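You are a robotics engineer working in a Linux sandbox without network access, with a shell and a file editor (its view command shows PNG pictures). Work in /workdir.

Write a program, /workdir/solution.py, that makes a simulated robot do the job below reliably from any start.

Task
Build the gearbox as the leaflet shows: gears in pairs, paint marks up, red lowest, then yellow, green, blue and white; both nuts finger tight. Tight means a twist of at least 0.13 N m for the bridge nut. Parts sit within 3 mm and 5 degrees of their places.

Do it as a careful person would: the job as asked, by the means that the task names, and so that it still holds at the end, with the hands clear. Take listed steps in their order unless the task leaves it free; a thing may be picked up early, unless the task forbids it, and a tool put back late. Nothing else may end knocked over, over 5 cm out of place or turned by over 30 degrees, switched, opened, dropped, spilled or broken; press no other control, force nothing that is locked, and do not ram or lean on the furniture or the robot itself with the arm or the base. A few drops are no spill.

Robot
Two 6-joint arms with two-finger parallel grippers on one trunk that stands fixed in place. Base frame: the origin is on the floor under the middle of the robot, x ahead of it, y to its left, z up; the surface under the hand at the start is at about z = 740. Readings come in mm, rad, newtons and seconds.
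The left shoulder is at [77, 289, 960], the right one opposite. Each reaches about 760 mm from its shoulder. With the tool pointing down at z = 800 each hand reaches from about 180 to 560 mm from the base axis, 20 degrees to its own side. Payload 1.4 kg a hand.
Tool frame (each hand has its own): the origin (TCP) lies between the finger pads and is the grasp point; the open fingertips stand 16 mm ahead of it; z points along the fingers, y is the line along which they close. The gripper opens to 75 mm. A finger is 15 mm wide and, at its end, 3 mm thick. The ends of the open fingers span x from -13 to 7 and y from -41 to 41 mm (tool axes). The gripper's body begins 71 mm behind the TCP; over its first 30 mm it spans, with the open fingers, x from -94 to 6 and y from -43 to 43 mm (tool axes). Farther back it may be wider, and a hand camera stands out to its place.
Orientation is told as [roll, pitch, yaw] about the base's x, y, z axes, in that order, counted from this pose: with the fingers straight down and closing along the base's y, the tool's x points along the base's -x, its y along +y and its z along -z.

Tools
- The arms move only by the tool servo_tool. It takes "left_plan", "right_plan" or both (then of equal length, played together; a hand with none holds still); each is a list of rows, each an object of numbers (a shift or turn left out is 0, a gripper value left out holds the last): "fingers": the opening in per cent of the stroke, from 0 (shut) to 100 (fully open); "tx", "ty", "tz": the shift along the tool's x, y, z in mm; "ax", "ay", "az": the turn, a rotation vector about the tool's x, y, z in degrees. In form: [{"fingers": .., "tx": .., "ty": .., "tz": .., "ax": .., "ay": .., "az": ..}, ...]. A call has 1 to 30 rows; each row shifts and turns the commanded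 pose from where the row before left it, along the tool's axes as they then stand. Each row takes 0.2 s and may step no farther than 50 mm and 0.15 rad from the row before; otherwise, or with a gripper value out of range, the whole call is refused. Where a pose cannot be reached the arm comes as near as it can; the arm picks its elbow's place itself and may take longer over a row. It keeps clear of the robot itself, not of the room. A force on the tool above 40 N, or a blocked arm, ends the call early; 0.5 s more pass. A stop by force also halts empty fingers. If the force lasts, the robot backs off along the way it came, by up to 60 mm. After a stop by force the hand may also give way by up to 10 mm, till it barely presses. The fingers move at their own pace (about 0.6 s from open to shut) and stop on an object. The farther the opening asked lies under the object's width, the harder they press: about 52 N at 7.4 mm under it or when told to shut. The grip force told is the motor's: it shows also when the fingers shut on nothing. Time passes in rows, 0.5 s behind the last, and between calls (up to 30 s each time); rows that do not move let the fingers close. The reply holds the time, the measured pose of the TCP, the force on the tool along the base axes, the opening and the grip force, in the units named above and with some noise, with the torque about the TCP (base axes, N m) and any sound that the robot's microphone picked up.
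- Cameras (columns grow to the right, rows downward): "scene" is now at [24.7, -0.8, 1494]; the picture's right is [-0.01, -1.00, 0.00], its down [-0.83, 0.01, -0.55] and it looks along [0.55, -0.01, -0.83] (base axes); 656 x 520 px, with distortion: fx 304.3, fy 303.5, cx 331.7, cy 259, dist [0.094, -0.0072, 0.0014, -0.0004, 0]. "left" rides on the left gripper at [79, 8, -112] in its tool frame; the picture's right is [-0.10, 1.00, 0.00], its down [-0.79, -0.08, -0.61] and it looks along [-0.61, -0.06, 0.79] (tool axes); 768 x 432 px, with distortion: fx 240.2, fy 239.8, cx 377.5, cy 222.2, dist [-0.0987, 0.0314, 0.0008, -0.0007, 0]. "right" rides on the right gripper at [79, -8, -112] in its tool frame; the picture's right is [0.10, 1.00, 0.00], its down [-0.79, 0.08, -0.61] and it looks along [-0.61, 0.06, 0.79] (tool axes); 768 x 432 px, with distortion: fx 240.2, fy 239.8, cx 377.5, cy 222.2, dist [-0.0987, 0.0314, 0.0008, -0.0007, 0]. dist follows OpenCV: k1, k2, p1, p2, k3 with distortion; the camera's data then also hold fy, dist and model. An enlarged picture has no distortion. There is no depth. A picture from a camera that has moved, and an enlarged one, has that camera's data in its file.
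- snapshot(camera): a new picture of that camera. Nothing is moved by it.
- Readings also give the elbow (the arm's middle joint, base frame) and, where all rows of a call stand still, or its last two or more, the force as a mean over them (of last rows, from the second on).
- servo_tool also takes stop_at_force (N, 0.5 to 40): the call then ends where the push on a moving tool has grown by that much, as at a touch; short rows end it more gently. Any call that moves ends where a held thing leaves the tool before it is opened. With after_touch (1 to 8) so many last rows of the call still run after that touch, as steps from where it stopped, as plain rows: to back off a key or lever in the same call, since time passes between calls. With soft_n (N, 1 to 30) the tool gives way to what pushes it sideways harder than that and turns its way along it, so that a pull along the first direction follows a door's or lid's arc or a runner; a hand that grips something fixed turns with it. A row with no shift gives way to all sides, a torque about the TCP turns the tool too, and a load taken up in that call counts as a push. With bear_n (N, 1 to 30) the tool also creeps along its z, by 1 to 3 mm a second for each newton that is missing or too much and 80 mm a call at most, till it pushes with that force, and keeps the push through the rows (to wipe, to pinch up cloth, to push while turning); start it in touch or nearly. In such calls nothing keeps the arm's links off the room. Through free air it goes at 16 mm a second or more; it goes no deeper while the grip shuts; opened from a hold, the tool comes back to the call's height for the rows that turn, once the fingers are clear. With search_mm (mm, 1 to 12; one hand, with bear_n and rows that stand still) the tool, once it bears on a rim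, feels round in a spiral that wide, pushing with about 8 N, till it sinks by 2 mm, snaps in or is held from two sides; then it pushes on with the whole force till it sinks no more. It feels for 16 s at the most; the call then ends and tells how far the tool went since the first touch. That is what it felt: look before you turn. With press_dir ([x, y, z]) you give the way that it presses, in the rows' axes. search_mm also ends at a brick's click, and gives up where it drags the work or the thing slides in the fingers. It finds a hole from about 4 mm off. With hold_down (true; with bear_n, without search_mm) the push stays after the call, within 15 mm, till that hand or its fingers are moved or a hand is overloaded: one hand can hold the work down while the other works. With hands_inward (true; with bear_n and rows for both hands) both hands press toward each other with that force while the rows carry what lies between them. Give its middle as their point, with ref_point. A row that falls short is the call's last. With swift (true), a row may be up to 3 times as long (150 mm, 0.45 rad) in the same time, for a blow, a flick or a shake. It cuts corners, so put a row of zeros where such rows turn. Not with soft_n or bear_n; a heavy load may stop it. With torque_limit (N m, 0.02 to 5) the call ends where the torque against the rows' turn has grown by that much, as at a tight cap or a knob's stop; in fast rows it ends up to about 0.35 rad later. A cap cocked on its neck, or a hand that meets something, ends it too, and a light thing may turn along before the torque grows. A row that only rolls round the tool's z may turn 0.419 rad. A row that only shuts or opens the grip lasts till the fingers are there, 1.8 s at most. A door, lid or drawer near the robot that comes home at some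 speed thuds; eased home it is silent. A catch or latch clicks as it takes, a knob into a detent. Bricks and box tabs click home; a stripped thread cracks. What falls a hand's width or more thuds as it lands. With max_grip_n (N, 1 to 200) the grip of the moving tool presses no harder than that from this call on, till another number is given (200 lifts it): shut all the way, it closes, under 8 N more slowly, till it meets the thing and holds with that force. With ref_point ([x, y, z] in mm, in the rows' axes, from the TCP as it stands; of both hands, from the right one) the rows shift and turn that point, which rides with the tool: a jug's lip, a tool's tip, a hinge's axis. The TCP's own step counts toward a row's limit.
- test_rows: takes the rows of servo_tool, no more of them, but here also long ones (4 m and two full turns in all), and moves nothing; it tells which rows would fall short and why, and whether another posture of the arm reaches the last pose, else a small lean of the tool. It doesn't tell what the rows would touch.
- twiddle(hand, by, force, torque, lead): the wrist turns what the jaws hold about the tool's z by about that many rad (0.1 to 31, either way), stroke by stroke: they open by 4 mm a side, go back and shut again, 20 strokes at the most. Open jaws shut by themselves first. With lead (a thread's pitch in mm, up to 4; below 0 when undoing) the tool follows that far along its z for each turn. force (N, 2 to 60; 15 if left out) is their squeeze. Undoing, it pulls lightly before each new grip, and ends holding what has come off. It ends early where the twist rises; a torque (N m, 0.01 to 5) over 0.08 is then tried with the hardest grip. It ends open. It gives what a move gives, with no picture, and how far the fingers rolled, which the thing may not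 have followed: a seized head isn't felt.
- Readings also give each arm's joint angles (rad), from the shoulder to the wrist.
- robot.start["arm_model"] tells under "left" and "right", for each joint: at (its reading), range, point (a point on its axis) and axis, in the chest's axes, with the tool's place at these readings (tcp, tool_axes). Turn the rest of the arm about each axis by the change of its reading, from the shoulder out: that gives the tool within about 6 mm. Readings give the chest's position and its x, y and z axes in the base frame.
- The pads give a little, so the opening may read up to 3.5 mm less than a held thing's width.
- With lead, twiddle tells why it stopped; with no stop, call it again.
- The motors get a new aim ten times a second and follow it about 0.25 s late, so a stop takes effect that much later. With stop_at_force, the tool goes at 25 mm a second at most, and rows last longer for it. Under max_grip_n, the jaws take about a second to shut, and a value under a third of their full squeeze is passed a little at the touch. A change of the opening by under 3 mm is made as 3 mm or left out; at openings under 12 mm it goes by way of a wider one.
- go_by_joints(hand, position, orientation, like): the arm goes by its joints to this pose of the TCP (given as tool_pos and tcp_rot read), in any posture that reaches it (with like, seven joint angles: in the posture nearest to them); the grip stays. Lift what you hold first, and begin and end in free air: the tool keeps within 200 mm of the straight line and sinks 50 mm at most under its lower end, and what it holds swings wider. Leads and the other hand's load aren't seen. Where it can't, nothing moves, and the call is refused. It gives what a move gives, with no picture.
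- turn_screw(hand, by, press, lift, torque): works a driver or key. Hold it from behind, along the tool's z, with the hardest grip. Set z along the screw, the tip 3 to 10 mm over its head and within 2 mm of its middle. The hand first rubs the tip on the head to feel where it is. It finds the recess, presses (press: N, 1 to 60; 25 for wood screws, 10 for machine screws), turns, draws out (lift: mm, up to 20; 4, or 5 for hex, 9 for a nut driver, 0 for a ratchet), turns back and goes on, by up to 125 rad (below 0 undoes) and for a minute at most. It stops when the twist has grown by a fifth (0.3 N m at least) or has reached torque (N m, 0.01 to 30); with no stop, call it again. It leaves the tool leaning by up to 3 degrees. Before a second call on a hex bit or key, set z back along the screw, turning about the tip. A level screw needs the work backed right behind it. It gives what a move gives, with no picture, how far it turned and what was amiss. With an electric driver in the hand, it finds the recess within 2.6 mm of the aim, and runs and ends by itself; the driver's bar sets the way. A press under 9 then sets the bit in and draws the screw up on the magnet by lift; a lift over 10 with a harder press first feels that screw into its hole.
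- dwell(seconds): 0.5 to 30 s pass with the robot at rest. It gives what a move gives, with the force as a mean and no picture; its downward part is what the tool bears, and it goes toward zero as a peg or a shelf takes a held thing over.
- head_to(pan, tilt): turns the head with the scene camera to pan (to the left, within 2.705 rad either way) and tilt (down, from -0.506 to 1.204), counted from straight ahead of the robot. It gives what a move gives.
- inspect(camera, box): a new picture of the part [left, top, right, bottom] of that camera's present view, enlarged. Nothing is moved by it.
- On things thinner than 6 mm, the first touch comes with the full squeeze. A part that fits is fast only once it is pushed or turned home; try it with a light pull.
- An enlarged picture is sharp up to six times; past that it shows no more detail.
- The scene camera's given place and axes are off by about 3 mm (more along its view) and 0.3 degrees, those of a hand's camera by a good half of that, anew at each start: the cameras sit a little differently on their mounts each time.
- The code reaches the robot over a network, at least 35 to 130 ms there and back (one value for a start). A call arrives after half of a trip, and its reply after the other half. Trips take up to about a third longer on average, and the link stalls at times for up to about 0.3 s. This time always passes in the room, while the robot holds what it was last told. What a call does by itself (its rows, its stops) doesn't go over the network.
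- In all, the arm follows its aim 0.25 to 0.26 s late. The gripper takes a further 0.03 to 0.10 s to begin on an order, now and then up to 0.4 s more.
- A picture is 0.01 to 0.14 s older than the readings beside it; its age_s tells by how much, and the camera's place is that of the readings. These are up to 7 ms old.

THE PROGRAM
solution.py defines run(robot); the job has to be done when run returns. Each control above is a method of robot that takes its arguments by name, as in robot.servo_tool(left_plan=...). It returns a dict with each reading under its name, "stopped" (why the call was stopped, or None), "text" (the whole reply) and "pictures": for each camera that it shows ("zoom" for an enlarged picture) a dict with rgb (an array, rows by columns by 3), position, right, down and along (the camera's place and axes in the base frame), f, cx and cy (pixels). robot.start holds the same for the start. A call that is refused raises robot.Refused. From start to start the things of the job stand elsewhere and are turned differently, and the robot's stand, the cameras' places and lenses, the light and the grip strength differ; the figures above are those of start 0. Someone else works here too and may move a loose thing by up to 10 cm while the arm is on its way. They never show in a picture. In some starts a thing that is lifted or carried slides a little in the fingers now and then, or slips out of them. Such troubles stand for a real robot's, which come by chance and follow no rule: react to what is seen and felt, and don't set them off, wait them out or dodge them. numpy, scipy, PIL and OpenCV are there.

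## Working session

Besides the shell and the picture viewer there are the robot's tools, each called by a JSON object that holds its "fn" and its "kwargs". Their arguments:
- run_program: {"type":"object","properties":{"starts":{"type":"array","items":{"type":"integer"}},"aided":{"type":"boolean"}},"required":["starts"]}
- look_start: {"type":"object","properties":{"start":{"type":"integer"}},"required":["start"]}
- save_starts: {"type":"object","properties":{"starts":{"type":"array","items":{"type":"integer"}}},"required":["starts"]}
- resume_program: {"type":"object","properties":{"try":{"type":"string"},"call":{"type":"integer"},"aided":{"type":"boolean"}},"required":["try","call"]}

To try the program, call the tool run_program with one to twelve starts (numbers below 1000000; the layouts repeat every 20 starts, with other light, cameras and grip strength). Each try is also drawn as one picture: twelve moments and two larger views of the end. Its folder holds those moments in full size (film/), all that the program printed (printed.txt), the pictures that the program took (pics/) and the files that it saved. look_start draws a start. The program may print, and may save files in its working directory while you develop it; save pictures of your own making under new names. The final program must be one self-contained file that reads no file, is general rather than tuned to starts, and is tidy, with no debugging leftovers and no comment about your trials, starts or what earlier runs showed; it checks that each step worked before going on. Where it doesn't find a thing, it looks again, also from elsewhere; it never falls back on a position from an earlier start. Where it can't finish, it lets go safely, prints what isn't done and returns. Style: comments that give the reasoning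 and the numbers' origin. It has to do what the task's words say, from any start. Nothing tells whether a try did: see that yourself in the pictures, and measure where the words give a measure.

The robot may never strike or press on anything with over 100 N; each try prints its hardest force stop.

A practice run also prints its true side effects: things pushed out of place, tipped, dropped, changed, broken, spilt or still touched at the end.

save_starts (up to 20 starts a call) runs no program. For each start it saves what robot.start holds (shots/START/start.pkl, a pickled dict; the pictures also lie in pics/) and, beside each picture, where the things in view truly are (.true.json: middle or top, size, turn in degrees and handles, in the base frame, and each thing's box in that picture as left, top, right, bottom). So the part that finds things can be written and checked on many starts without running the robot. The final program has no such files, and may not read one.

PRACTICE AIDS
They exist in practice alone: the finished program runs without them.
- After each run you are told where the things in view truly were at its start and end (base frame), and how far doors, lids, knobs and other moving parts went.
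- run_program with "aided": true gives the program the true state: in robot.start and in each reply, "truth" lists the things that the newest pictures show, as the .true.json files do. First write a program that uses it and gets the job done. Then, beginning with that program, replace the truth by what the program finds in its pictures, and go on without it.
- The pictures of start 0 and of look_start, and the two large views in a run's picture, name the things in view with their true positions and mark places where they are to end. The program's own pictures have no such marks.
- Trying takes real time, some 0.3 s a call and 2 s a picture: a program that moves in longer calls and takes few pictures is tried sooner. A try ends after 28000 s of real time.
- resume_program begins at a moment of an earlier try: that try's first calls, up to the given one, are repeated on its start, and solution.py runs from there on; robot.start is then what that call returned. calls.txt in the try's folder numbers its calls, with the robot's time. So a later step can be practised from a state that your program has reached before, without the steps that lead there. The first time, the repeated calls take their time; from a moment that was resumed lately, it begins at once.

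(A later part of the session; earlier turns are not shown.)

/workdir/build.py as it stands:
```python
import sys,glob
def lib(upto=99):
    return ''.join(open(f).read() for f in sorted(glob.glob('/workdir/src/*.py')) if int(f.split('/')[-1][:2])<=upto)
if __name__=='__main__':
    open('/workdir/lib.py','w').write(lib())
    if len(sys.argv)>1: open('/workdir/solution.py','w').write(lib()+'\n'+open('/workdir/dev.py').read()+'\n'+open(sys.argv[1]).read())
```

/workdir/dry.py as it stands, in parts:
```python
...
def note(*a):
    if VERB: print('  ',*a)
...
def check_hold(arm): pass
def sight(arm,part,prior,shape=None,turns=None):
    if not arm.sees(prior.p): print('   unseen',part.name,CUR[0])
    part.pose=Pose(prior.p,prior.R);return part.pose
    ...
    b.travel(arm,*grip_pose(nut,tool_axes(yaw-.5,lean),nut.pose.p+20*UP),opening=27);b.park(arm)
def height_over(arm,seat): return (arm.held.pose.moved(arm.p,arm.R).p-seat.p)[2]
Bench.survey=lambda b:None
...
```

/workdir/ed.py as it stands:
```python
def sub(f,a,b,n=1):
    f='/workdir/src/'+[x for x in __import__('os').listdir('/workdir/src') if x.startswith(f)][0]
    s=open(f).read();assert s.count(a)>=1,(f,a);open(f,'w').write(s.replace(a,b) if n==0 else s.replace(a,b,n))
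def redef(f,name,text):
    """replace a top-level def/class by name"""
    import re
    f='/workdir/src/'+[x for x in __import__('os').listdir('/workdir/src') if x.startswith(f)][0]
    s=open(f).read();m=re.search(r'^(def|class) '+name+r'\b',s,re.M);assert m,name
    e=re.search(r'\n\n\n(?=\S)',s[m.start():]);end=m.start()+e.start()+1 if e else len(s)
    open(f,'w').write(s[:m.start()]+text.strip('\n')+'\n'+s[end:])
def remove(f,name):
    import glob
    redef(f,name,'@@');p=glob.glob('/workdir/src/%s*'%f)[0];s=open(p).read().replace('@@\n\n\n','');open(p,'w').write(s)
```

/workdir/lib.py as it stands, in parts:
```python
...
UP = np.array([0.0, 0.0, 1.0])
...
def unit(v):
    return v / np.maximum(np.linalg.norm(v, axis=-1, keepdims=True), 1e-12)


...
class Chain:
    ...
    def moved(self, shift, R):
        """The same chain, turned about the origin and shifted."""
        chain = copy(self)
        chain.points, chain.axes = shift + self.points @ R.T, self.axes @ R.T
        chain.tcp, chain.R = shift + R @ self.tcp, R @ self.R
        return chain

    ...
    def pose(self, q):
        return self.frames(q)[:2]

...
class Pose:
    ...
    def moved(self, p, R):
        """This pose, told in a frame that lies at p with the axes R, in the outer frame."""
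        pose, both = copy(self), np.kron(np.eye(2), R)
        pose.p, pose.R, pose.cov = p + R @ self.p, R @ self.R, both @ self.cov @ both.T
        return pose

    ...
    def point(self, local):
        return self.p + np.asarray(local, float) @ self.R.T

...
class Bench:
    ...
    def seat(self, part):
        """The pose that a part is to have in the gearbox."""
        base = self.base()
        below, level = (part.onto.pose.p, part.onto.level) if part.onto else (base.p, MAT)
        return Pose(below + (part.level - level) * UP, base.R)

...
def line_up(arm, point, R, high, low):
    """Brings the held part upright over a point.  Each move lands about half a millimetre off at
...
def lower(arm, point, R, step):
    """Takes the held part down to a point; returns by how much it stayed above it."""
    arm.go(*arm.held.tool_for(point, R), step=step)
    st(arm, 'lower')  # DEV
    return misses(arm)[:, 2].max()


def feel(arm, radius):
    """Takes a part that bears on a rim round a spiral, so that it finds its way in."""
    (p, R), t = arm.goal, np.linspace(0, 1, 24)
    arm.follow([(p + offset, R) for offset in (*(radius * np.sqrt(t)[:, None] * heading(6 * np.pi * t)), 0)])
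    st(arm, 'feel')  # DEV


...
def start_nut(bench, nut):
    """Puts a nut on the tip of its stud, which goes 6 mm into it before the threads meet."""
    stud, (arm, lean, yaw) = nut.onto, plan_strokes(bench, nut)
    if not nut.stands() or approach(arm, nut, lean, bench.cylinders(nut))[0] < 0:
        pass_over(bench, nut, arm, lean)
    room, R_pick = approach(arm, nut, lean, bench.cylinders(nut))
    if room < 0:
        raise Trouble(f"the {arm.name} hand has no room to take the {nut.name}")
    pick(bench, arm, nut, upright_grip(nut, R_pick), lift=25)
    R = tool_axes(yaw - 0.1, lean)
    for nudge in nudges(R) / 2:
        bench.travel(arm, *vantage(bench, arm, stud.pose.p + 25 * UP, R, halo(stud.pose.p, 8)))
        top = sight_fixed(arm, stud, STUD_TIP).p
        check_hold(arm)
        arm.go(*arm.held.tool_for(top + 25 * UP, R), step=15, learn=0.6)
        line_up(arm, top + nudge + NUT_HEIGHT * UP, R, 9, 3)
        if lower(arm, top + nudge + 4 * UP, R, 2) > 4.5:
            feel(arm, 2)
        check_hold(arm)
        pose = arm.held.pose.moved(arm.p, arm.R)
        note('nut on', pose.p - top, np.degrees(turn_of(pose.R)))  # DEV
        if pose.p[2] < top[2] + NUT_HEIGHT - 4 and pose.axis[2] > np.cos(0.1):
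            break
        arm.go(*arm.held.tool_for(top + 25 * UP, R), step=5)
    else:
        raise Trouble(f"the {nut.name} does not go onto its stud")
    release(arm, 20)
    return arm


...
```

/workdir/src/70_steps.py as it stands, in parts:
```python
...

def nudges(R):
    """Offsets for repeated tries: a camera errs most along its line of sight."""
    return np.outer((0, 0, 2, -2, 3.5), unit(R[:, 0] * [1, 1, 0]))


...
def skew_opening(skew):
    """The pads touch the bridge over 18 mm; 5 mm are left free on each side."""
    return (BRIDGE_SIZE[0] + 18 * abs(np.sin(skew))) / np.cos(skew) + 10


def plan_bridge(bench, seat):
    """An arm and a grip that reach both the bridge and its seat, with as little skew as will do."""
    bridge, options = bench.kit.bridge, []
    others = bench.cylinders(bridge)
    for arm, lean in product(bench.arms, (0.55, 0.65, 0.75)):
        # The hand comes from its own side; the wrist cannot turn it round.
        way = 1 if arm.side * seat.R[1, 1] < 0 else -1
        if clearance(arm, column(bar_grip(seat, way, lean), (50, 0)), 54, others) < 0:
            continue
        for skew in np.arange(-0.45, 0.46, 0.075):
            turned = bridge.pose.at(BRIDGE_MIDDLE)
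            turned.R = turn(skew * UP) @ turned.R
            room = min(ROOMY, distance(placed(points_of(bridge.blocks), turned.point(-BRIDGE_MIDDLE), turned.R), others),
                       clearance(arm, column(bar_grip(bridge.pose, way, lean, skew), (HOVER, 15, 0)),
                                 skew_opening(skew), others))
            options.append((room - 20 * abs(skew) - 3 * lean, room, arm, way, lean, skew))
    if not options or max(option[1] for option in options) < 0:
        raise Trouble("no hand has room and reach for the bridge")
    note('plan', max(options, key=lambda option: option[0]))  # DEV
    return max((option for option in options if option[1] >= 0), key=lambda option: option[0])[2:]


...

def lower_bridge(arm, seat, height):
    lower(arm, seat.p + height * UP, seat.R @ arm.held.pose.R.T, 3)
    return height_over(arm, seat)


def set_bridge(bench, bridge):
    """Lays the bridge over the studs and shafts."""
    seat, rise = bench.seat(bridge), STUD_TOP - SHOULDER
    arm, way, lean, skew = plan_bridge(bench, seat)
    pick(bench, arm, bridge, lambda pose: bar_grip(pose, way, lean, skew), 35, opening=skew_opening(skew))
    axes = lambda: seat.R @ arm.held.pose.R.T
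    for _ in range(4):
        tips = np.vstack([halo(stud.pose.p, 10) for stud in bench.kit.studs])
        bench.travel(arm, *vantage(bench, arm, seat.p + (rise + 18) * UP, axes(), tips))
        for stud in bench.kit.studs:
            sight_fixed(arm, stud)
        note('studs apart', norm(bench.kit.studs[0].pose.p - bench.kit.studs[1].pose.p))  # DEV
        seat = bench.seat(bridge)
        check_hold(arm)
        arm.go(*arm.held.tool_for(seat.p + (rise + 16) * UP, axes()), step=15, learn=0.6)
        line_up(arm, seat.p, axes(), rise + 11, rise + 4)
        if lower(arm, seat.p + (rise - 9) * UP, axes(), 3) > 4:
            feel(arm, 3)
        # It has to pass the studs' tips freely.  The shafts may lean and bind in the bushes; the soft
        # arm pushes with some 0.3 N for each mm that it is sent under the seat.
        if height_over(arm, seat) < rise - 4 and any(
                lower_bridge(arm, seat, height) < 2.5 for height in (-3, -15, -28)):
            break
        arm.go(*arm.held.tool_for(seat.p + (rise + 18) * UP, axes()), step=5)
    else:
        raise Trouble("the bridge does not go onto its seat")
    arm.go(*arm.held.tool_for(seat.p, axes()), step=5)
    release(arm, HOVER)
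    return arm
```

```bash
cd /workdir; cat > p7.py <<'E'
from ed import *
sub('70','''def nudges(R):
    """Offsets for repeated tries: a camera errs most along its line of sight."""
    return np.outer((0, 0, 2, -2, 3.5), unit(R[:, 0] * [1, 1, 0]))''','''def nudges(R, steps=(0, 0, 2, -2, 3.5)):
    """Offsets toward the camera for one go after another: it errs most along its line of sight."""
    return np.outer(steps, unit(R[:, 0] * [1, 1, 0]))''')
sub('70','(0.55, 0.65, 0.75)','(0.65, 0.75, 0.8)')
sub('70','''                                 skew_opening(skew), others))''','''                                 skew_opening(skew), others, bend=0.65))''')
sub('70','    for _ in range(4):\n','    for nudge in nudges(axes(), (0, 0, 1, -1, 0)):\n')
sub('70','''        line_up(arm, seat.p, axes(), rise + 11, rise + 4)
        if lower(arm, seat.p + (rise - 9) * UP, axes(), 3) > 4:
            feel(arm, 3)
''','''        line_up(arm, seat.p + nudge, axes(), rise + 11, rise + 4)
''')
sub('70','''        if height_over(arm, seat) < rise - 4 and any(
                lower_bridge(arm, seat, height) < 2.5 for height in (-3, -15, -28)):''','''        if lower_bridge(arm, seat, nudge + (rise - 10) * UP) < rise - 4 and any(
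                lower_bridge(arm, seat, -depth * UP) < 2.5 for depth in (3, 15, 28)):''')
remove('70','height_over')
redef('70','lower_bridge','''def lower_bridge(arm, seat, offset):
    """Takes the bridge down toward its seat; returns at what height over it the higher end is seen."""
    lower(arm, seat.p + offset, seat.R @ arm.held.pose.R.T, 3)
    check_hold(arm)
    leads = arm.held.part.leads
    note('height', (arm.held.pose.moved(arm.p, arm.R).point(leads) - seat.point(leads))[:, 2])  # DEV
    return np.max((arm.held.pose.moved(arm.p, arm.R).point(leads) - seat.point(leads))[:, 2])
''')
sub('75','    for nudge in nudges(R) / 2:\n','    for nudge in nudges(R, (0.7, 0.7, 1.7, -0.3, 2.7)):      # the fit puts a stud\'s tip 0.7 mm too far off\n')
E
python3 p7.py; sed -n '/^def lower_bridge/,$p' src/70_steps.py; sed -i '/^def height_over/d' dry.py; python3 build.py e0.py; cat src/67_righting.py
```

```text
def lower_bridge(arm, seat, offset):
    """Takes the bridge down toward its seat; returns at what height over it the higher end is seen."""
    lower(arm, seat.p + offset, seat.R @ arm.held.pose.R.T, 3)
    check_hold(arm)
    leads = arm.held.part.leads
    note('height', (arm.held.pose.moved(arm.p, arm.R).point(leads) - seat.point(leads))[:, 2])  # DEV
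    return np.max((arm.held.pose.moved(arm.p, arm.R).point(leads) - seat.point(leads))[:, 2])


def set_bridge(bench, bridge):
    """Lays the bridge over the studs and shafts."""
    seat, rise = bench.seat(bridge), STUD_TOP - SHOULDER
    arm, way, lean, skew = plan_bridge(bench, seat)
    pick(bench, arm, bridge, lambda pose: bar_grip(pose, way, lean, skew), 35, opening=skew_opening(skew))
    axes = lambda: seat.R @ arm.held.pose.R.T
    for nudge in nudges(axes(), (0, 0, 1, -1, 0)):
        tips = np.vstack([halo(stud.pose.p, 10) for stud in bench.kit.studs])
        bench.travel(arm, *vantage(bench, arm, seat.p + (rise + 18) * UP, axes(), tips))
        for stud in bench.kit.studs:
            sight_fixed(arm, stud)
        note('studs apart', norm(bench.kit.studs[0].pose.p - bench.kit.studs[1].pose.p))  # DEV
        seat = bench.seat(bridge)
        check_hold(arm)
        arm.go(*arm.held.tool_for(seat.p + (rise + 16) * UP, axes()), step=15, learn=0.6)
        line_up(arm, seat.p + nudge, axes(), rise + 11, rise + 4)
        # It has to pass the studs' tips freely.  The shafts may lean and bind in the bushes; the soft
        # arm pushes with some 0.3 N for each mm that it is sent under the seat.
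        if lower_bridge(arm, seat, nudge + (rise - 10) * UP) < rise - 4 and any(
                lower_bridge(arm, seat, -depth * UP) < 2.5 for depth in (3, 15, 28)):
            break
        arm.go(*arm.held.tool_for(seat.p + (rise + 18) * UP, axes()), step=5)
    else:
        raise Trouble("the bridge does not go onto its seat")
    arm.go(*arm.held.tool_for(seat.p, axes()), step=5)
    release(arm, HOVER)
    return arm


# ------------------------------------------------------------------------------------------------
# Taking up a part that has fallen.  One that leans is taken by its top as it is.  One that lies on
# its side or its face is taken round the waist, and handed to the other hand with its top first.
# Grips are told here as the tool's pose in the part's own frame.
# ------------------------------------------------------------------------------------------------
PAD = vec(1, 0, 11)                  # the middle of the pads' ends, in the tool's axes
# Where the waists are: a nut's is its flange, and a shaft stays level in the pads well off its middle.
WAISTS = {"shaft": np.arange(-3, 4) * 19 - SHAFT_LENGTH / 2, "ring": [-6.0], "gear": [-13.0], "nut": [-12.0]}
# Over the gearbox both wrists have the most freedom when the part's top points across the robot,
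# level or a little up, and straight across or a little toward it: these two angles.
MEETING, MEETING_ANGLES = vec(450, 0, 1020), ((0.0, 0.0), (0.0, 0.5), (0.45, 0.5))
SPINS = np.arange(24) * np.pi / 12


def fixed(grip):
    """The function that gives the tool's pose for a grip from the part's pose."""
    return lambda pose: (pose.point(grip[0]), pose.R @ grip[1])


def top_grips(part, lean):
    return [grip_pose(part, tool_axes(spin, lean), np.zeros(3)) for spin in SPINS[::4 if part.kind == "nut" else 1]]


def waist_grips(part):
    """The width that the fingers meet, and the grips.  The pads bite into a gear as far as its pitch
    circle; of one that is too wide they take the wall, with the tip of one finger in the bore."""
    outer = part.teeth - 0.8 if part.kind == "gear" else part.blocks[0, 1]
    width, waists, shifts = 2 * outer, WAISTS[part.kind], [0.0]
    if width > STROKE - 3:
        width, waists, shifts = outer - part.bore + 2, [-18.0], np.outer((1, -1), vec(0, (outer + part.bore - 2) / 2, 0))
    axes = [tool_axes(spin, lean) for spin, lean in product(SPINS, np.pi + 0.15 * np.arange(-13, 14))]
    return width, [(waist * UP - R @ (PAD + shift), R) for R, waist, shift in product(axes, waists, shifts)]


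def ranked(arm, pose, grips, width, others):
    """Those grips that an arm has reach and room for, with a merit for room and an easy posture."""
    options, gap = [], min(width + 16, STROKE)
    for grip in grips:
        p, R = fixed(grip)(pose)
        strain = norm(turn_of(R @ tool_axes(arm.bearing_of(p), 0.3).T))
        if R[2, 2] < -0.65 and strain < 1.9 and placed(hand_spheres(round(gap), arm.side), p, R)[:, 2].min() > MAT:
            room = min(clearance(arm, column((p, R), (HOVER, 15, 0)), gap, others), ROOMY)
            options += [(room - 4 * strain, grip)] if room > 0 else []
    return options


def hands_apart(giver, taker, part, given, width, taken):
    """How near the hands come to each other, and to the taker's line of sight, with these two grips."""
    giving, eye = placed(hand_spheres(round(width), giver.side), *given), taken[0] + taken[1] @ taker.mount[0]
    taking = np.vstack([placed(hand_spheres(round(part.width + 12), taker.side), *pose) for pose in column(taken, (0, 20))]
                       + [spheres_along(eye + HOVER * UP, 15 * UP, 5)])
    return (cdist(giving[:, :3], taking[:, :3]) - giving[:, 3:] - taking[:, 3]).min()


def retreat(pose, axis):
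    """A giver's way from its grip: back from the part, and then away from the other hand."""
    p, R = pose
    return [(p - 45 * R[:, 2], R), (p - 45 * R[:, 2] - 50 * axis, R)]


def meetings(bench, giver, taker, part, given, width, lean):
    """The part's poses in the air at which the taker can get it by its top, each with that grip; the
    ones come first that keep the hands apart and the joints from their limits."""
    others, options = bench.cylinders(part), []
    tops = [(hands_apart(giver, taker, part, given, width, top), top) for top in top_grips(part, lean)]
    for (rise, back), spin in product(MEETING_ANGLES, SPINS):
        axis = vec(-np.sin(back), taker.side * np.cos(back), np.tan(rise))
        pose = Pose(MEETING, swing(UP, unit(axis)) @ turn(spin * UP))
        giving = fixed(given)(pose)
        ease = giver.ease(*giving)
        if ease > 0 and clearance(giver, [giving, *retreat(giving, pose.axis)], width, others) > 10:
            for apart, top in tops:
                poses = column(fixed(top)(pose), (0, 2 * HOVER), pose.axis)
                least = min(ease, *(taker.ease(*end) for end in poses)) if apart > 0 else 0
                if least > 0 and clearance(taker, poses, STROKE, others) > 10:
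                    options.append((min(apart, 8) + 15 * min(least, 0.4), pose, top))
    return [option[1:] for option in sorted(options, key=lambda option: -option[0])]


def take_over(giver, taker, part, top):
    """Has the taker, which is lined up before the part, take it from the giver."""
    # Each arm errs in its own way, and the part may have swung between the giver's pads.
    waist, known = (PAD - giver.held.pose.p) @ giver.held.pose.R, giver.held.pose.moved(giver.p, giver.R)
    prior = Pose(known.point(waist), known.R, 4, 0.05, 0.1).at(-waist)
    pose = sight(taker, part, prior, part.shape, np.outer((0, 0.12, -0.12), giver.R[:, 1]))
    note('handed', pose.p - known.p, np.degrees(turn_of(pose.R @ known.R.T)))  # DEV
    for height, step in ((10, 8), (0, 4)):
        taker.go(*column(fixed(top)(pose), [height], pose.axis)[0], step=step, learn=0.6)
    st(taker, 'at')  # DEV
    close_on(taker, part, part.width)
    taker.held, giver.held = Held(part, as_gripped(part, pose.seen_from(taker.p, taker.R)), taker.gap), None
    # The weight is shifted before the giver opens, or the soft arms would jump.
    for arm, load in ((taker, part.mass), (giver, 0.0)):
        arm.posture.load = load
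        arm.go(*arm.goal)


def hand_over(bench, giver, taker, part, given, width, options):
    """Takes a part by its waist, and passes it to the taker at the first meeting that is to be reached."""
    pick(bench, giver, part, fixed(given), 45, width)
    for pose, top in options[:6]:
        with suppress(Trouble):
            far, near = column(fixed(top)(pose), (2 * HOVER, HOVER), pose.axis)
            ways = (route(giver, *fixed(given)(pose), width, *bench.around(giver)),
                    route(taker, *far, STROKE, bench.cylinders(part), EMPTY))
            break
    else:
        raise Trouble(f"the hands find no way to pass the {part.name} over")
    giver.follow(ways[0], learn=0.6)
    taker.follow(ways[1], part.width + 12, learn=0.6)
    try:
        taker.go(*near, step=10, learn=0.6)
        take_over(giver, taker, part, top)
    except Trouble:
        if not taker.held:
            taker.set_fingers(part.width + 12)
            taker.go(*far, step=10)
        raise
    giver.set_fingers(width + 24)
    for back in retreat(giver.goal, pose.axis):
        giver.go(*back, step=8)
    bench.park(giver)
    check_hold(taker)


def take_leaning(bench, part, holds):
    others = bench.cylinders(part)
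    options = [(merit - 5 * lean, arm, grip, R) for arm in bench.arms for lean, R in holds[arm]
               for merit, grip in ranked(arm, part.pose, top_grips(part, lean), part.width, others)]
    if options:
        _, arm, grip, R = max(options, key=lambda option: option[0])
        note('top grip', arm.name, '%.1f' % _, len(options))  # DEV
        pick(bench, arm, part, fixed(grip), 45)
        return arm, R


def take_overturned(bench, part, holds):
    others, (width, grips), options = bench.cylinders(part), waist_grips(part), []
    # Either end of a ring or a shaft may serve as its top.
    poses = [part.pose, part.pose.at(2 * part.centre, turn(vec(np.pi, 0, 0)))][:1 + (part.kind in ("ring", "shaft"))]
    for pose, (giver, taker) in product(poses, (bench.arms, bench.arms[::-1])):
        for merit, (p, R) in ranked(giver, pose, grips, width, others) if holds[taker] else ():
            # A hand that comes from the underside leaves the more room for the other.
            merit += 6 * R[2, 2] - 0.1 * abs((p + R @ PAD - part.centre)[2])
            options.append((merit, pose, giver, taker, (p, R)))
    for _, pose, giver, taker, grip in sorted(options, key=lambda option: -option[0])[:12]:
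        lean, R = min(holds[taker], key=lambda hold: abs(hold[0] - 0.55))
        note('waist grip', giver.name, '%.1f' % _, len(options), lean, grip[0], grip[1][:, 2], '%.0f' % time.process_time())  # DEV
        if found := meetings(bench, giver, taker, part, grip, width, lean):
            part.pose = pose
            hand_over(bench, giver, taker, part, grip, width, found)
            return taker, R


def fetch(bench, part, target, heights, lift):
    """Gets a part into a hand that can hold it upright at these heights over a target.  Returns the arm
    and its axes for that."""
    if part.stands():
        arm, R_pick, R = plan(bench, part, target, heights)
        pick(bench, arm, part, upright_grip(part, R_pick), lift)
        return arm, R
    # Each arm's leans that have room at the target, with its axes there.
    holds = {arm: [(lean, R) for lean in LEANS
                   for room, R in [approach(arm, part, lean, bench.cylinders(part), target, heights)] if room >= 0]
             for arm in bench.arms}
    if taken := (take_overturned if part.overturned() else take_leaning)(bench, part, holds):
        return taken
    raise Trouble(f"no hand has room and reach for the {part.name} as it lies")
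```

```bash
cd /workdir; df -h . | tail -1; du -sh runs; du -sh runs/054_start60; python3 build.py e0.py
```

```text
/dev/vda        252G  9.3G   72G  12% /
7.7G	runs
436M	runs/054_start60
```

{"fn": "run_program", "kwargs": {"starts": [101,102,103,104,105,106,107,108,109,110,111,113]}}

```text
start 101: the program ran to its end; ended at 2275 s after 1018 calls; force stops 0; side effects: none; picture: runs/057_start101/film.png
truly, at the start (base frame, mm): thin gear shaft middle [590.0, 225.0, 829.0], turned -90.0 degrees; small thrust collar middle [360.0, 65.0, 756.0], turned -90.0 degrees; red marked bright gear middle [495.0, 240.0, 761.0], turned -90.0 degrees; yellow marked bright gear middle [375.0, 150.0, 761.0], turned -90.0 degrees; green marked bright gear middle [585.0, 150.0, 761.0], turned -90.0 degrees; blue marked bright gear middle [485.0, 160.0, 761.0], turned -90.0 degrees; white marked bright gear middle [390.0, 250.0, 761.0], turned -90.0 degrees; small shaft sleeve middle [355.0, 0.0, 758.0], turned -90.0 degrees; thick gear shaft middle [590.0, -295.0, 829.0], turned -90.0 degrees; large thrust collar middle [360.0, -125.0, 756.0], turned -90.0 degrees; red marked dark gear middle [375.0, -225.0, 761.0], turned -90.0 degrees; yellow marked dark gear middle [510.0, -355.0, 761.0], turned -90.0 degrees; green marked dark gear middle [490.0, -235.0, 761.0], turned -90.0 degrees; blue marked dark gear middle [395.0, -345.0, 761.0], turned -90.0 degrees; white marked dark gear middle [587.0, -210.0, 761.0], turned -90.0 degrees; large shaft sleeve middle [355.0, -60.0, 758.0], turned -90.0 degrees
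truly, at the end (base frame, mm): thin gear shaft middle [476.0, 7.0, 834.0], turned -117.0 degrees; small thrust collar middle [476.0, 7.0, 786.0], turned -59.0 degrees; red marked bright gear middle [476.0, 8.0, 799.0], turned -89.0 degrees; yellow marked bright gear middle [476.0, 8.0, 818.0], turned -71.0 degrees; green marked bright gear middle [476.0, 7.0, 837.0], turned -80.0 degrees; blue marked bright gear middle [476.0, 7.0, 856.0], turned -79.0 degrees; white marked bright gear middle [475.0, 8.0, 875.0], turned -131.0 degrees; small shaft sleeve middle [476.0, 7.0, 891.0], turned -56.0 degrees; thick gear shaft middle [475.0, -55.0, 834.0], turned -60.0 degrees; large thrust collar middle [476.0, -55.0, 786.0], turned -61.0 degrees; red marked dark gear middle [476.0, -55.0, 799.0], turned -45.0 degrees; yellow marked dark gear middle [476.0, -55.0, 818.0], turned -25.0 degrees; green marked dark gear middle [476.0, -55.0, 837.0], turned -40.0 degrees; blue marked dark gear middle [475.0, -55.0, 856.0], turned -24.0 degrees; white marked dark gear middle [476.0, -54.0, 875.0], turned -41.0 degrees; large shaft sleeve middle [476.0, -55.0, 891.0], turned -113.0 degrees
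The gearbox is built, and both nuts are tight.

start 102: the simulator could not run this start; take another

start 103: the program ran to its end; ended at 2346 s after 1026 calls; force stops 0; side effects: none; picture: runs/057_start103/film.png
truly, at the start (base frame, mm): thin gear shaft middle [590.0, 225.0, 829.0], turned -90.0 degrees; small thrust collar middle [360.0, 65.0, 756.0], turned -90.0 degrees; red marked bright gear middle [495.0, 240.0, 761.0], turned -90.0 degrees; yellow marked bright gear middle [375.0, 150.0, 761.0], turned -90.0 degrees; green marked bright gear middle [585.0, 150.0, 761.0], turned -90.0 degrees; blue marked bright gear middle [485.0, 160.0, 761.0], turned -90.0 degrees; white marked bright gear middle [390.0, 250.0, 761.0], turned -90.0 degrees; small shaft sleeve middle [355.0, 0.0, 758.0], turned -90.0 degrees; thick gear shaft middle [590.0, -295.0, 829.0], turned -90.0 degrees; large thrust collar middle [360.0, -125.0, 756.0], turned -90.0 degrees; red marked dark gear middle [375.0, -225.0, 761.0], turned -90.0 degrees; yellow marked dark gear middle [510.0, -355.0, 761.0], turned -90.0 degrees; green marked dark gear middle [490.0, -235.0, 761.0], turned -90.0 degrees; blue marked dark gear middle [395.0, -345.0, 761.0], turned -90.0 degrees; white marked dark gear middle [587.0, -210.0, 761.0], turned -90.0 degrees; large shaft sleeve middle [355.0, -60.0, 758.0], turned -90.0 degrees
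truly, at the end (base frame, mm): thin gear shaft middle [476.0, 8.0, 834.0], turned -118.0 degrees; small thrust collar middle [476.0, 8.0, 786.0], turned -60.0 degrees; red marked bright gear middle [476.0, 8.0, 799.0], turned -88.0 degrees; yellow marked bright gear middle [476.0, 8.0, 818.0], turned -71.0 degrees; green marked bright gear middle [476.0, 7.0, 837.0], turned -80.0 degrees; blue marked bright gear middle [475.0, 7.0, 856.0], turned -78.0 degrees; white marked bright gear middle [475.0, 7.0, 875.0], turned -145.0 degrees; small shaft sleeve middle [476.0, 7.0, 891.0], turned -80.0 degrees; thick gear shaft middle [476.0, -54.0, 834.0], turned -61.0 degrees; large thrust collar middle [476.0, -54.0, 786.0], turned -60.0 degrees; red marked dark gear middle [476.0, -54.0, 799.0], turned -74.0 degrees; yellow marked dark gear middle [476.0, -55.0, 818.0], turned -68.0 degrees; green marked dark gear middle [476.0, -55.0, 837.0], turned -68.0 degrees; blue marked dark gear middle [475.0, -55.0, 856.0], turned -28.0 degrees; white marked dark gear middle [476.0, -54.0, 875.0], turned -56.0 degrees; large shaft sleeve middle [476.0, -54.0, 891.0], turned -84.0 degrees
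blue dark gear: the blue dark gear is not to be seen where it should be
The gearbox is built, and both nuts are tight.

start 104: the program ran to its end; ended at 1678 s after 886 calls; force stops 6, the hardest at 40 N; side effects: none; picture: runs/057_start104/film.png
truly, at the start (base frame, mm): thin gear shaft middle [590.0, 225.0, 829.0], turned -90.0 degrees; small thrust collar middle [360.0, 65.0, 756.0], turned -90.0 degrees; red marked bright gear middle [495.0, 240.0, 761.0], turned -90.0 degrees; yellow marked bright gear middle [375.0, 150.0, 761.0], turned -90.0 degrees; green marked bright gear middle [585.0, 150.0, 761.0], turned -90.0 degrees; blue marked bright gear middle [485.0, 160.0, 761.0], turned -90.0 degrees; white marked bright gear middle [390.0, 250.0, 761.0], turned -90.0 degrees; small shaft sleeve middle [355.0, 0.0, 758.0], turned -90.0 degrees; thick gear shaft middle [590.0, -295.0, 829.0], turned -90.0 degrees; large thrust collar middle [360.0, -125.0, 756.0], turned -90.0 degrees; red marked dark gear middle [375.0, -225.0, 761.0], turned -90.0 degrees; yellow marked dark gear middle [510.0, -355.0, 761.0], turned -90.0 degrees; green marked dark gear middle [490.0, -235.0, 761.0], turned -90.0 degrees; blue marked dark gear middle [395.0, -345.0, 761.0], turned -90.0 degrees; white marked dark gear middle [587.0, -210.0, 761.0], turned -90.0 degrees; large shaft sleeve middle [355.0, -60.0, 758.0], turned -90.0 degrees
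truly, at the end (base frame, mm): thin gear shaft middle [475.0, 8.0, 834.0], turned -118.0 degrees; small thrust collar middle [475.0, 8.0, 786.0], turned -143.0 degrees; red marked bright gear middle [475.0, 8.0, 799.0], turned -86.0 degrees; yellow marked bright gear middle [475.0, 8.0, 818.0], turned -138.0 degrees; green marked bright gear middle [475.0, 8.0, 837.0], turned -78.0 degrees; blue marked bright gear middle [475.0, 8.0, 856.0], turned -80.0 degrees; white marked bright gear middle [476.0, 8.0, 875.0], turned -88.0 degrees; small shaft sleeve middle [475.0, 8.0, 891.0], turned -157.0 degrees; thick gear shaft middle [474.0, -54.0, 835.0], turned -57.0 degrees; large thrust collar middle [475.0, -54.0, 786.0], turned -147.0 degrees; red marked dark gear middle [474.0, -54.0, 799.0], turned -144.0 degrees; yellow marked dark gear middle [474.0, -54.0, 818.0], turned -79.0 degrees; green marked dark gear middle [474.0, -54.0, 837.0], turned -138.0 degrees; blue marked dark gear middle [474.0, -54.0, 856.0], turned 9.0 degrees; white marked dark gear middle [474.0, -54.0, 875.0], turned -11.0 degrees; large shaft sleeve middle [474.0, -54.0, 891.0], turned 146.0 degrees
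yellow dark gear: the yellow dark gear does not go onto its shaft
green bright gear: the fingers did not get hold of the green bright gear
green bright gear: the fingers did not get hold of the green bright gear
blue bright gear: the fingers did not get hold of the blue bright gear
bridge: the fingers did not get hold of the bridge
bridge: the right arm was stopped: stopped in row 6 (right hand): the force on the tool passed its limit at 40
bridge: the right arm was stopped: stopped in row 6 (right hand): the force on the tool passed its limit at 40
bridge: the right arm was stopped: stopped in row 6 (right hand): the force on the tool passed its limit at 40
bridge: the right arm was stopped: stopped in row 5 (right hand): the force on the tool passed its limit at 40
bridge: the right arm was stopped: stopped in row 7 (right hand): the force on the tool passed its limit at 40
Not done: bridge, nut by the thin shaft, nut by the thick shaft

start 105: the program ran to its end; ended at 2229 s after 1040 calls; force stops 0; side effects: none; picture: runs/057_start105/film.png
truly, at the start (base frame, mm): thin gear shaft middle [590.0, 225.0, 829.0], turned -90.0 degrees; small thrust collar middle [360.0, 65.0, 756.0], turned -90.0 degrees; red marked bright gear middle [495.0, 240.0, 761.0], turned -90.0 degrees; yellow marked bright gear middle [375.0, 150.0, 761.0], turned -90.0 degrees; green marked bright gear middle [585.0, 150.0, 761.0], turned -90.0 degrees; blue marked bright gear middle [485.0, 160.0, 761.0], turned -90.0 degrees; white marked bright gear middle [390.0, 250.0, 761.0], turned -90.0 degrees; small shaft sleeve middle [355.0, 0.0, 758.0], turned -90.0 degrees; thick gear shaft middle [590.0, -295.0, 829.0], turned -90.0 degrees; large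 thrust collar middle [360.0, -125.0, 756.0], turned -90.0 degrees; red marked dark gear middle [375.0, -225.0, 761.0], turned -90.0 degrees; yellow marked dark gear middle [510.0, -355.0, 761.0], turned -90.0 degrees; green marked dark gear middle [490.0, -235.0, 761.0], turned -90.0 degrees; blue marked dark gear middle [395.0, -345.0, 761.0], turned -90.0 degrees; white marked dark gear middle [587.0, -210.0, 761.0], turned -90.0 degrees; large shaft sleeve middle [355.0, -60.0, 758.0], turned -90.0 degrees
truly, at the end (base frame, mm): thin gear shaft middle [475.0, 7.0, 834.0], turned -117.0 degrees; small thrust collar middle [475.0, 7.0, 786.0], turned -101.0 degrees; red marked bright gear middle [475.0, 7.0, 799.0], turned -89.0 degrees; yellow marked bright gear middle [475.0, 7.0, 818.0], turned -57.0 degrees; green marked bright gear middle [475.0, 7.0, 837.0], turned -66.0 degrees; blue marked bright gear middle [475.0, 7.0, 856.0], turned -78.0 degrees; white marked bright gear middle [475.0, 7.0, 875.0], turned -102.0 degrees; small shaft sleeve middle [476.0, 7.0, 891.0], turned -66.0 degrees; thick gear shaft middle [475.0, -55.0, 834.0], turned -61.0 degrees; large thrust collar middle [475.0, -54.0, 786.0], turned -63.0 degrees; red marked dark gear middle [475.0, -55.0, 799.0], turned -47.0 degrees; yellow marked dark gear middle [475.0, -55.0, 818.0], turned -67.0 degrees; green marked dark gear middle [475.0, -55.0, 837.0], turned -40.0 degrees; blue marked dark gear middle [475.0, -55.0, 856.0], turned -24.0 degrees; white marked dark gear middle [475.0, -54.0, 875.0], turned -41.0 degrees; large shaft sleeve middle [475.0, -54.0, 891.0], turned -70.0 degrees
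The gearbox is built, and both nuts are tight.

start 106: the program ran to its end; ended at 2221 s after 1020 calls; force stops 0; side effects: none; picture: runs/057_start106/film.png
truly, at the start (base frame, mm): thin gear shaft middle [590.0, 225.0, 829.0], turned -90.0 degrees; small thrust collar middle [360.0, 65.0, 756.0], turned -90.0 degrees; red marked bright gear middle [495.0, 240.0, 761.0], turned -90.0 degrees; yellow marked bright gear middle [375.0, 150.0, 761.0], turned -90.0 degrees; green marked bright gear middle [585.0, 150.0, 761.0], turned -90.0 degrees; blue marked bright gear middle [485.0, 160.0, 761.0], turned -90.0 degrees; white marked bright gear middle [390.0, 250.0, 761.0], turned -90.0 degrees; small shaft sleeve middle [355.0, 0.0, 758.0], turned -90.0 degrees; thick gear shaft middle [590.0, -295.0, 829.0], turned -90.0 degrees; large thrust collar middle [360.0, -125.0, 756.0], turned -90.0 degrees; red marked dark gear middle [375.0, -225.0, 761.0], turned -90.0 degrees; yellow marked dark gear middle [510.0, -355.0, 761.0], turned -90.0 degrees; green marked dark gear middle [490.0, -235.0, 761.0], turned -90.0 degrees; blue marked dark gear middle [395.0, -345.0, 761.0], turned -90.0 degrees; white marked dark gear middle [587.0, -210.0, 761.0], turned -90.0 degrees; large shaft sleeve middle [355.0, -60.0, 758.0], turned -90.0 degrees
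truly, at the end (base frame, mm): thin gear shaft middle [475.0, 8.0, 834.0], turned -117.0 degrees; small thrust collar middle [475.0, 8.0, 786.0], turned -116.0 degrees; red marked bright gear middle [475.0, 8.0, 799.0], turned -132.0 degrees; yellow marked bright gear middle [475.0, 8.0, 818.0], turned -114.0 degrees; green marked bright gear middle [475.0, 8.0, 837.0], turned -124.0 degrees; blue marked bright gear middle [475.0, 8.0, 856.0], turned -122.0 degrees; white marked bright gear middle [475.0, 8.0, 875.0], turned -102.0 degrees; small shaft sleeve middle [475.0, 7.0, 891.0], turned -80.0 degrees; thick gear shaft middle [475.0, -54.0, 834.0], turned -59.0 degrees; large thrust collar middle [475.0, -54.0, 786.0], turned -62.0 degrees; red marked dark gear middle [475.0, -54.0, 799.0], turned -44.0 degrees; yellow marked dark gear middle [475.0, -54.0, 818.0], turned -96.0 degrees; green marked dark gear middle [475.0, -54.0, 837.0], turned -39.0 degrees; blue marked dark gear middle [475.0, -54.0, 856.0], turned -23.0 degrees; white marked dark gear middle [475.0, -54.0, 875.0], turned -41.0 degrees; large shaft sleeve middle [475.0, -54.0, 891.0], turned -127.0 degrees
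The gearbox is built, and both nuts are tight.

start 107: the simulator could not run this start; take another

start 108: the program did not end by itself; ended at 183 s after 125 calls; force stops 0; side effects: none; picture: runs/057_start108/film.png
truly, at the start (base frame, mm): thin gear shaft middle [590.0, 225.0, 829.0], turned -90.0 degrees; small thrust collar middle [360.0, 65.0, 756.0], turned -90.0 degrees; red marked bright gear middle [495.0, 240.0, 761.0], turned -90.0 degrees; yellow marked bright gear middle [375.0, 150.0, 761.0], turned -90.0 degrees; green marked bright gear middle [585.0, 150.0, 761.0], turned -90.0 degrees; blue marked bright gear middle [485.0, 160.0, 761.0], turned -90.0 degrees; white marked bright gear middle [390.0, 250.0, 761.0], turned -90.0 degrees; small shaft sleeve middle [355.0, 0.0, 758.0], turned -90.0 degrees; thick gear shaft middle [590.0, -295.0, 829.0], turned -90.0 degrees; large thrust collar middle [360.0, -125.0, 756.0], turned -90.0 degrees; red marked dark gear middle [375.0, -225.0, 761.0], turned -90.0 degrees; yellow marked dark gear middle [510.0, -355.0, 761.0], turned -90.0 degrees; green marked dark gear middle [490.0, -235.0, 761.0], turned -90.0 degrees; blue marked dark gear middle [395.0, -345.0, 761.0], turned -90.0 degrees; white marked dark gear middle [587.0, -210.0, 761.0], turned -90.0 degrees; large shaft sleeve middle [355.0, -60.0, 758.0], turned -90.0 degrees
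truly, at the end (base frame, mm): thin gear shaft middle [590.0, 225.0, 829.0], turned -90.0 degrees; small thrust collar middle [360.0, 65.0, 756.0], turned -90.0 degrees; red marked bright gear middle [495.0, 240.0, 761.0], turned -90.0 degrees; yellow marked bright gear middle [375.0, 150.0, 761.0], turned -90.0 degrees; green marked bright gear middle [585.0, 150.0, 761.0], turned -90.0 degrees; blue marked bright gear middle [485.0, 160.0, 761.0], turned -90.0 degrees; white marked bright gear middle [390.0, 250.0, 761.0], turned -90.0 degrees; small shaft sleeve middle [355.0, 0.0, 758.0], turned -90.0 degrees; thick gear shaft middle [590.0, -295.0, 829.0], turned -90.0 degrees; large thrust collar middle [360.0, -125.0, 756.0], turned -90.0 degrees; red marked dark gear middle [375.0, -225.0, 761.0], turned -90.0 degrees; yellow marked dark gear middle [510.0, -355.0, 761.0], turned -90.0 degrees; green marked dark gear middle [490.0, -235.0, 761.0], turned -90.0 degrees; blue marked dark gear middle [395.0, -345.0, 761.0], turned -90.0 degrees; white marked dark gear middle [587.0, -210.0, 761.0], turned -90.0 degrees; large shaft sleeve middle [355.0, -60.0, 758.0], turned -90.0 degrees

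start 109: the simulator could not run this start; take another

start 110: the simulator could not run this start; take another

start 111: the program ran to its end; ended at 2385 s after 1087 calls; force stops 0; side effects: none; picture: runs/057_start111/film.png
truly, at the start (base frame, mm): thin gear shaft middle [590.0, 225.0, 829.0], turned -90.0 degrees; small thrust collar middle [360.0, 65.0, 756.0], turned -90.0 degrees; red marked bright gear middle [495.0, 240.0, 761.0], turned -90.0 degrees; yellow marked bright gear middle [375.0, 150.0, 761.0], turned -90.0 degrees; green marked bright gear middle [585.0, 150.0, 761.0], turned -90.0 degrees; blue marked bright gear middle [485.0, 160.0, 761.0], turned -90.0 degrees; white marked bright gear middle [390.0, 250.0, 761.0], turned -90.0 degrees; small shaft sleeve middle [355.0, 0.0, 758.0], turned -90.0 degrees; thick gear shaft middle [590.0, -295.0, 829.0], turned -90.0 degrees; large thrust collar middle [360.0, -125.0, 756.0], turned -90.0 degrees; red marked dark gear middle [375.0, -225.0, 761.0], turned -90.0 degrees; yellow marked dark gear middle [510.0, -355.0, 761.0], turned -90.0 degrees; green marked dark gear middle [490.0, -235.0, 761.0], turned -90.0 degrees; blue marked dark gear middle [395.0, -345.0, 761.0], turned -90.0 degrees; white marked dark gear middle [587.0, -210.0, 761.0], turned -90.0 degrees; large shaft sleeve middle [355.0, -60.0, 758.0], turned -90.0 degrees
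truly, at the end (base frame, mm): thin gear shaft middle [475.0, 8.0, 834.0], turned -117.0 degrees; small thrust collar middle [475.0, 8.0, 786.0], turned -116.0 degrees; red marked bright gear middle [475.0, 8.0, 799.0], turned -105.0 degrees; yellow marked bright gear middle [475.0, 7.0, 818.0], turned -115.0 degrees; green marked bright gear middle [475.0, 8.0, 837.0], turned -124.0 degrees; blue marked bright gear middle [475.0, 7.0, 856.0], turned -122.0 degrees; white marked bright gear middle [475.0, 7.0, 875.0], turned -103.0 degrees; small shaft sleeve middle [475.0, 8.0, 891.0], turned -80.0 degrees; thick gear shaft middle [475.0, -54.0, 834.0], turned -62.0 degrees; large thrust collar middle [475.0, -54.0, 786.0], turned -61.0 degrees; red marked dark gear middle [474.0, -54.0, 799.0], turned -44.0 degrees; yellow marked dark gear middle [474.0, -54.0, 818.0], turned -67.0 degrees; green marked dark gear middle [474.0, -54.0, 837.0], turned -40.0 degrees; blue marked dark gear middle [475.0, -54.0, 856.0], turned -23.0 degrees; white marked dark gear middle [475.0, -54.0, 875.0], turned -41.0 degrees; large shaft sleeve middle [475.0, -54.0, 891.0], turned -142.0 degrees
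red bright gear: the red bright gear is not to be seen where it should be
red bright gear: the left arm was stopped: stopped in row 6 (left hand): the held thing left the tool; the com
The gearbox is built, and both nuts are tight.

start 113: the simulator could not run this start; take another
```

```bash
cd /workdir; cat runs/057_start108/printed.txt | tail; tail -5 runs/057_start108/log.txt | cut -c1-200; tail -3 runs/057_start108/calls.txt | cut -c1-200; free -m; dmesg 2>/dev/null | tail -5; cat src/30_calibration.py
```

```text
white bright gear 0.80 [-0.98  2.8   1.06] [ 0.01 -0.02 -0.  ]
  obs 10 0.61 [ 492.26 -235.22  771.95] d [-2.03  3.52  0.94] [-0.01 -0.01 -0.  ] t 177
green dark gear 0.59 [-2.03  3.52  0.94] [-0.01 -0.01 -0.  ]
  obs 11 0.85 [ 589.52 -210.8   773.91] d [-2.28  2.84  2.9 ] [ 0.06 -0.08 -0.  ] t 177
white dark gear 0.84 [-2.28  2.84  2.9 ] [ 0.06 -0.08 -0.  ]
123 182.0 s servo_tool
124 183.0 s dwell
125 183.0 s inspect
               total        used        free      shared  buff/cache   available
Mem:            3984         336        3683          13         177        3647
Swap:              0           0           0

# ------------------------------------------------------------------------------------------------
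# Self-calibration: the hand cameras see the same corners of the room from many postures, and a
# bundle adjustment finds the joint offsets and camera mounts that make all pictures agree.
# ------------------------------------------------------------------------------------------------
def hand_mask(view):
    """White where a hand camera's whole picture is free of the hand itself."""
    mask = np.full(view.rgb.shape[:2], 255, np.uint8)
    # The fingertips lie just above the picture's middle; the open hand widens below them.
    outline = [(0.37, 0.38), (0.63, 0.38), (0.77, 0.68), (0.72, 1), (0.28, 1), (0.23, 0.68)]
    return cv2.fillPoly(mask, [np.int32(outline * view.size)], 0)


def match_corners(views):
    """SIFT corners followed over the pictures: picture index, track index and bearing of each."""
    sift = cv2.SIFT_create(contrastThreshold=0.015)
    bearings, looks = [], []
    for view in views:
        keys, look = sift.detectAndCompute(cv2.cvtColor(view.rgb, cv2.COLOR_RGB2GRAY), hand_mask(view))
        # SIFT doubles the picture first, which shifts its corners by a quarter pixel.
        bearings.append(view.bearings(np.array([key.pt for key in keys]) - 0.25))
        looks.append(np.sqrt(look / look.sum(1, keepdims=True)))
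    first = np.cumsum([0] + [len(b) for b in bearings])
    links = []
    for i in range(len(views)):
        for j in range(i):
            alike = looks[i] @ looks[j].T
            a, b = np.arange(len(alike)), alike.argmax(1)
            mutual, best = alike.argmax(0)[b] == a, alike[a, b]
            alike[a, b] = -1
            clear = mutual & (1 - best < 0.75 ** 2 * (1 - alike.max(1)))     # Lowe's ratio test
            a, b = a[clear], b[clear]
            if len(a) < 20:
                continue
            x, y = bearings[i][a], bearings[j][b]
            _, fits = cv2.findEssentialMat(x[:, :2] / x[:, 2:], y[:, :2] / y[:, 2:], np.eye(3),
                                           cv2.USAC_MAGSAC, 0.999, 1 / views[i].f[0])
            if fits is not None and fits.sum() >= 20:
                links.append(np.c_[first[i] + a, first[j] + b][fits[:, 0] > 0])
    if not links:
        raise Trouble("the hand cameras show nothing to calibrate on")
    links = np.vstack(links)
    graph = sparse.coo_matrix((np.ones(len(links)), links.T), shape=(first[-1],) * 2)
    track = connected_components(graph, directed=False)[1]
    picture = np.repeat(np.arange(len(views)), np.diff(first))
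    length = np.bincount(track)
    pictures_in = np.bincount(np.unique(np.c_[track, picture], axis=0)[:, 0])
    keep = ((length >= 3) & (length == pictures_in))[track]
    return picture[keep], np.unique(track[keep], return_inverse=True)[1], np.vstack(bearings)[keep]


def summed(index, values, count):
    total = np.zeros((count,) + values.shape[1:])
    np.add.at(total, index, values)
    return total


def triangulate(positions, rays, track, pull=3e-4):
    """The point nearest to each track's rays; rays that hardly cross give one 0.6 m away."""
    count = track.max() + 1
    across = np.eye(3) - rays[:, :, None] * rays[:, None, :]
    A = summed(track, across + pull * np.eye(3), count)
    b = summed(track, np.einsum("nij,nj->ni", across, positions) + pull * (positions + 600 * rays),
               count)
    return np.linalg.solve(A, b[..., None])[..., 0]


def adjust_bundle(shots, picture, track, bearing):
    """Fits each arm's `errors` to its shots, a list of (arm, posture, view).

    The unknowns are the corners, each picture's own pose, and the arms' errors; each pose is tied
    to what its arm's model gives.  Returns the median miss of a corner in pixels.
    """
    arms = list(dict.fromkeys(arm for arm, _, _ in shots))
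    n, m, count, size = len(shots), len(arms), track.max() + 1, len(ERROR_SPREAD)
    focal = shots[0][2].f[0]
    pos, R = map(np.array, zip(*[arm.camera_pose(posture) for arm, posture, _ in shots]))
    corners = None
    for scale in [20] * 5 + [5] * 5 + [2] * 3 + [0] + [2] * 4 + [0.5] * 12:    # px; 0: start anew
        rays = np.einsum("nij,nj->ni", R[picture], bearing)
        if corners is None or not scale:
            corners = triangulate(pos[picture], rays, track)
        if not scale:
            continue
        reach = corners[track] - pos[picture]
        length = np.linalg.norm(reach, axis=1)
        way = reach / length[:, None]
        miss = focal * (way - rays)
        weight = 1 / (scale ** 2 + np.sum(miss ** 2, 1))        # Cauchy: outliers count little
        Jx = focal * (np.eye(3) - way[:, :, None] * way[:, None, :]) / length[:, None, None]
        Jc = np.concatenate([-Jx, focal * cross_matrix(rays)], 2)
        JxT, JcT = (weight[:, None, None] * J.transpose(0, 2, 1) for J in (Jx, Jc))
        depth = np.bincount(track, length) / np.bincount(track)
        Hx = summed(track, JxT @ Jx, count) + np.eye(3) * (4 / (scale * depth) ** 2)[:, None, None]
        gx = summed(track, np.einsum("nij,nj->ni", JxT, miss), count).ravel()
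        rows, cols = np.broadcast_arrays(6 * picture[:, None, None] + np.arange(6)[:, None],
                                         3 * track[:, None, None] + np.arange(3))
        W = sparse.csr_matrix(((JcT @ Jx).ravel(), (rows.ravel(), cols.ravel())),
                              shape=(6 * n, 3 * count))
        Hx_inv = sparse.bsr_matrix((np.linalg.inv(Hx), np.arange(count), np.arange(count + 1)))

        # Normal equations with the corners eliminated, then the ties and the priors on top.
        H, g = np.zeros((6 * n + size * m,) * 2), np.zeros(6 * n + size * m)
        H[:6 * n, :6 * n] = (sparse.block_diag(list(summed(picture, JcT @ Jc, n)))
                             - W @ Hx_inv @ W.T).toarray()
        g[:6 * n] = (summed(picture, np.einsum("nij,nj->ni", JcT, miss), n).ravel()
                     - W @ (Hx_inv @ gx))
        for i, (arm, posture, _) in enumerate(shots):
            model_pos, model_R = arm.camera_pose(posture)
            by_joint = arm.chain.jacobian(posture.q, model_pos)
            spread = by_joint * JOINT_SCATTER @ (by_joint * JOINT_SCATTER).T
            tie = np.linalg.inv(spread + np.diag(np.repeat([0.2, 3e-4], 3) ** 2))
            J = np.hstack([np.eye(6), -arm.error_effects(posture)])
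            index = np.r_[6 * i + np.arange(6), 6 * n + size * arms.index(arm) + np.arange(size)]
            H[np.ix_(index, index)] += J.T @ tie @ J
            g[index] += J.T @ tie @ np.r_[pos[i] - model_pos, turn_of(R[i] @ model_R.T)]
        prior = np.tile(ERROR_SPREAD, m) ** -2.0
        H[6 * n:, 6 * n:] += np.diag(prior)
        g[6 * n:] += prior * np.concatenate([arm.errors - ERROR_GUESS for arm in arms])

        step = -np.linalg.solve(H, g)
        moves = step[:6 * n].reshape(n, 6)
        shift = -(Hx_inv @ (gx + W.T @ step[:6 * n])).reshape(-1, 3)
        corners += shift * np.minimum(1, 0.3 * depth / (np.linalg.norm(shift, axis=1) + 1e-9))[:, None]
        pos, R = pos + moves[:, :3], Rotation.from_rotvec(moves[:, 3:]).as_matrix() @ R
        for arm, change in zip(arms, step[6 * n:].reshape(m, size)):
            arm.errors = arm.errors + change
    adjust_bundle.dev = (pos, R, corners, np.sqrt(np.diag(np.linalg.inv(H)))[6 * n:].reshape(m, size))  # DEV
    return float(np.median(np.linalg.norm(miss, axis=1)))
```

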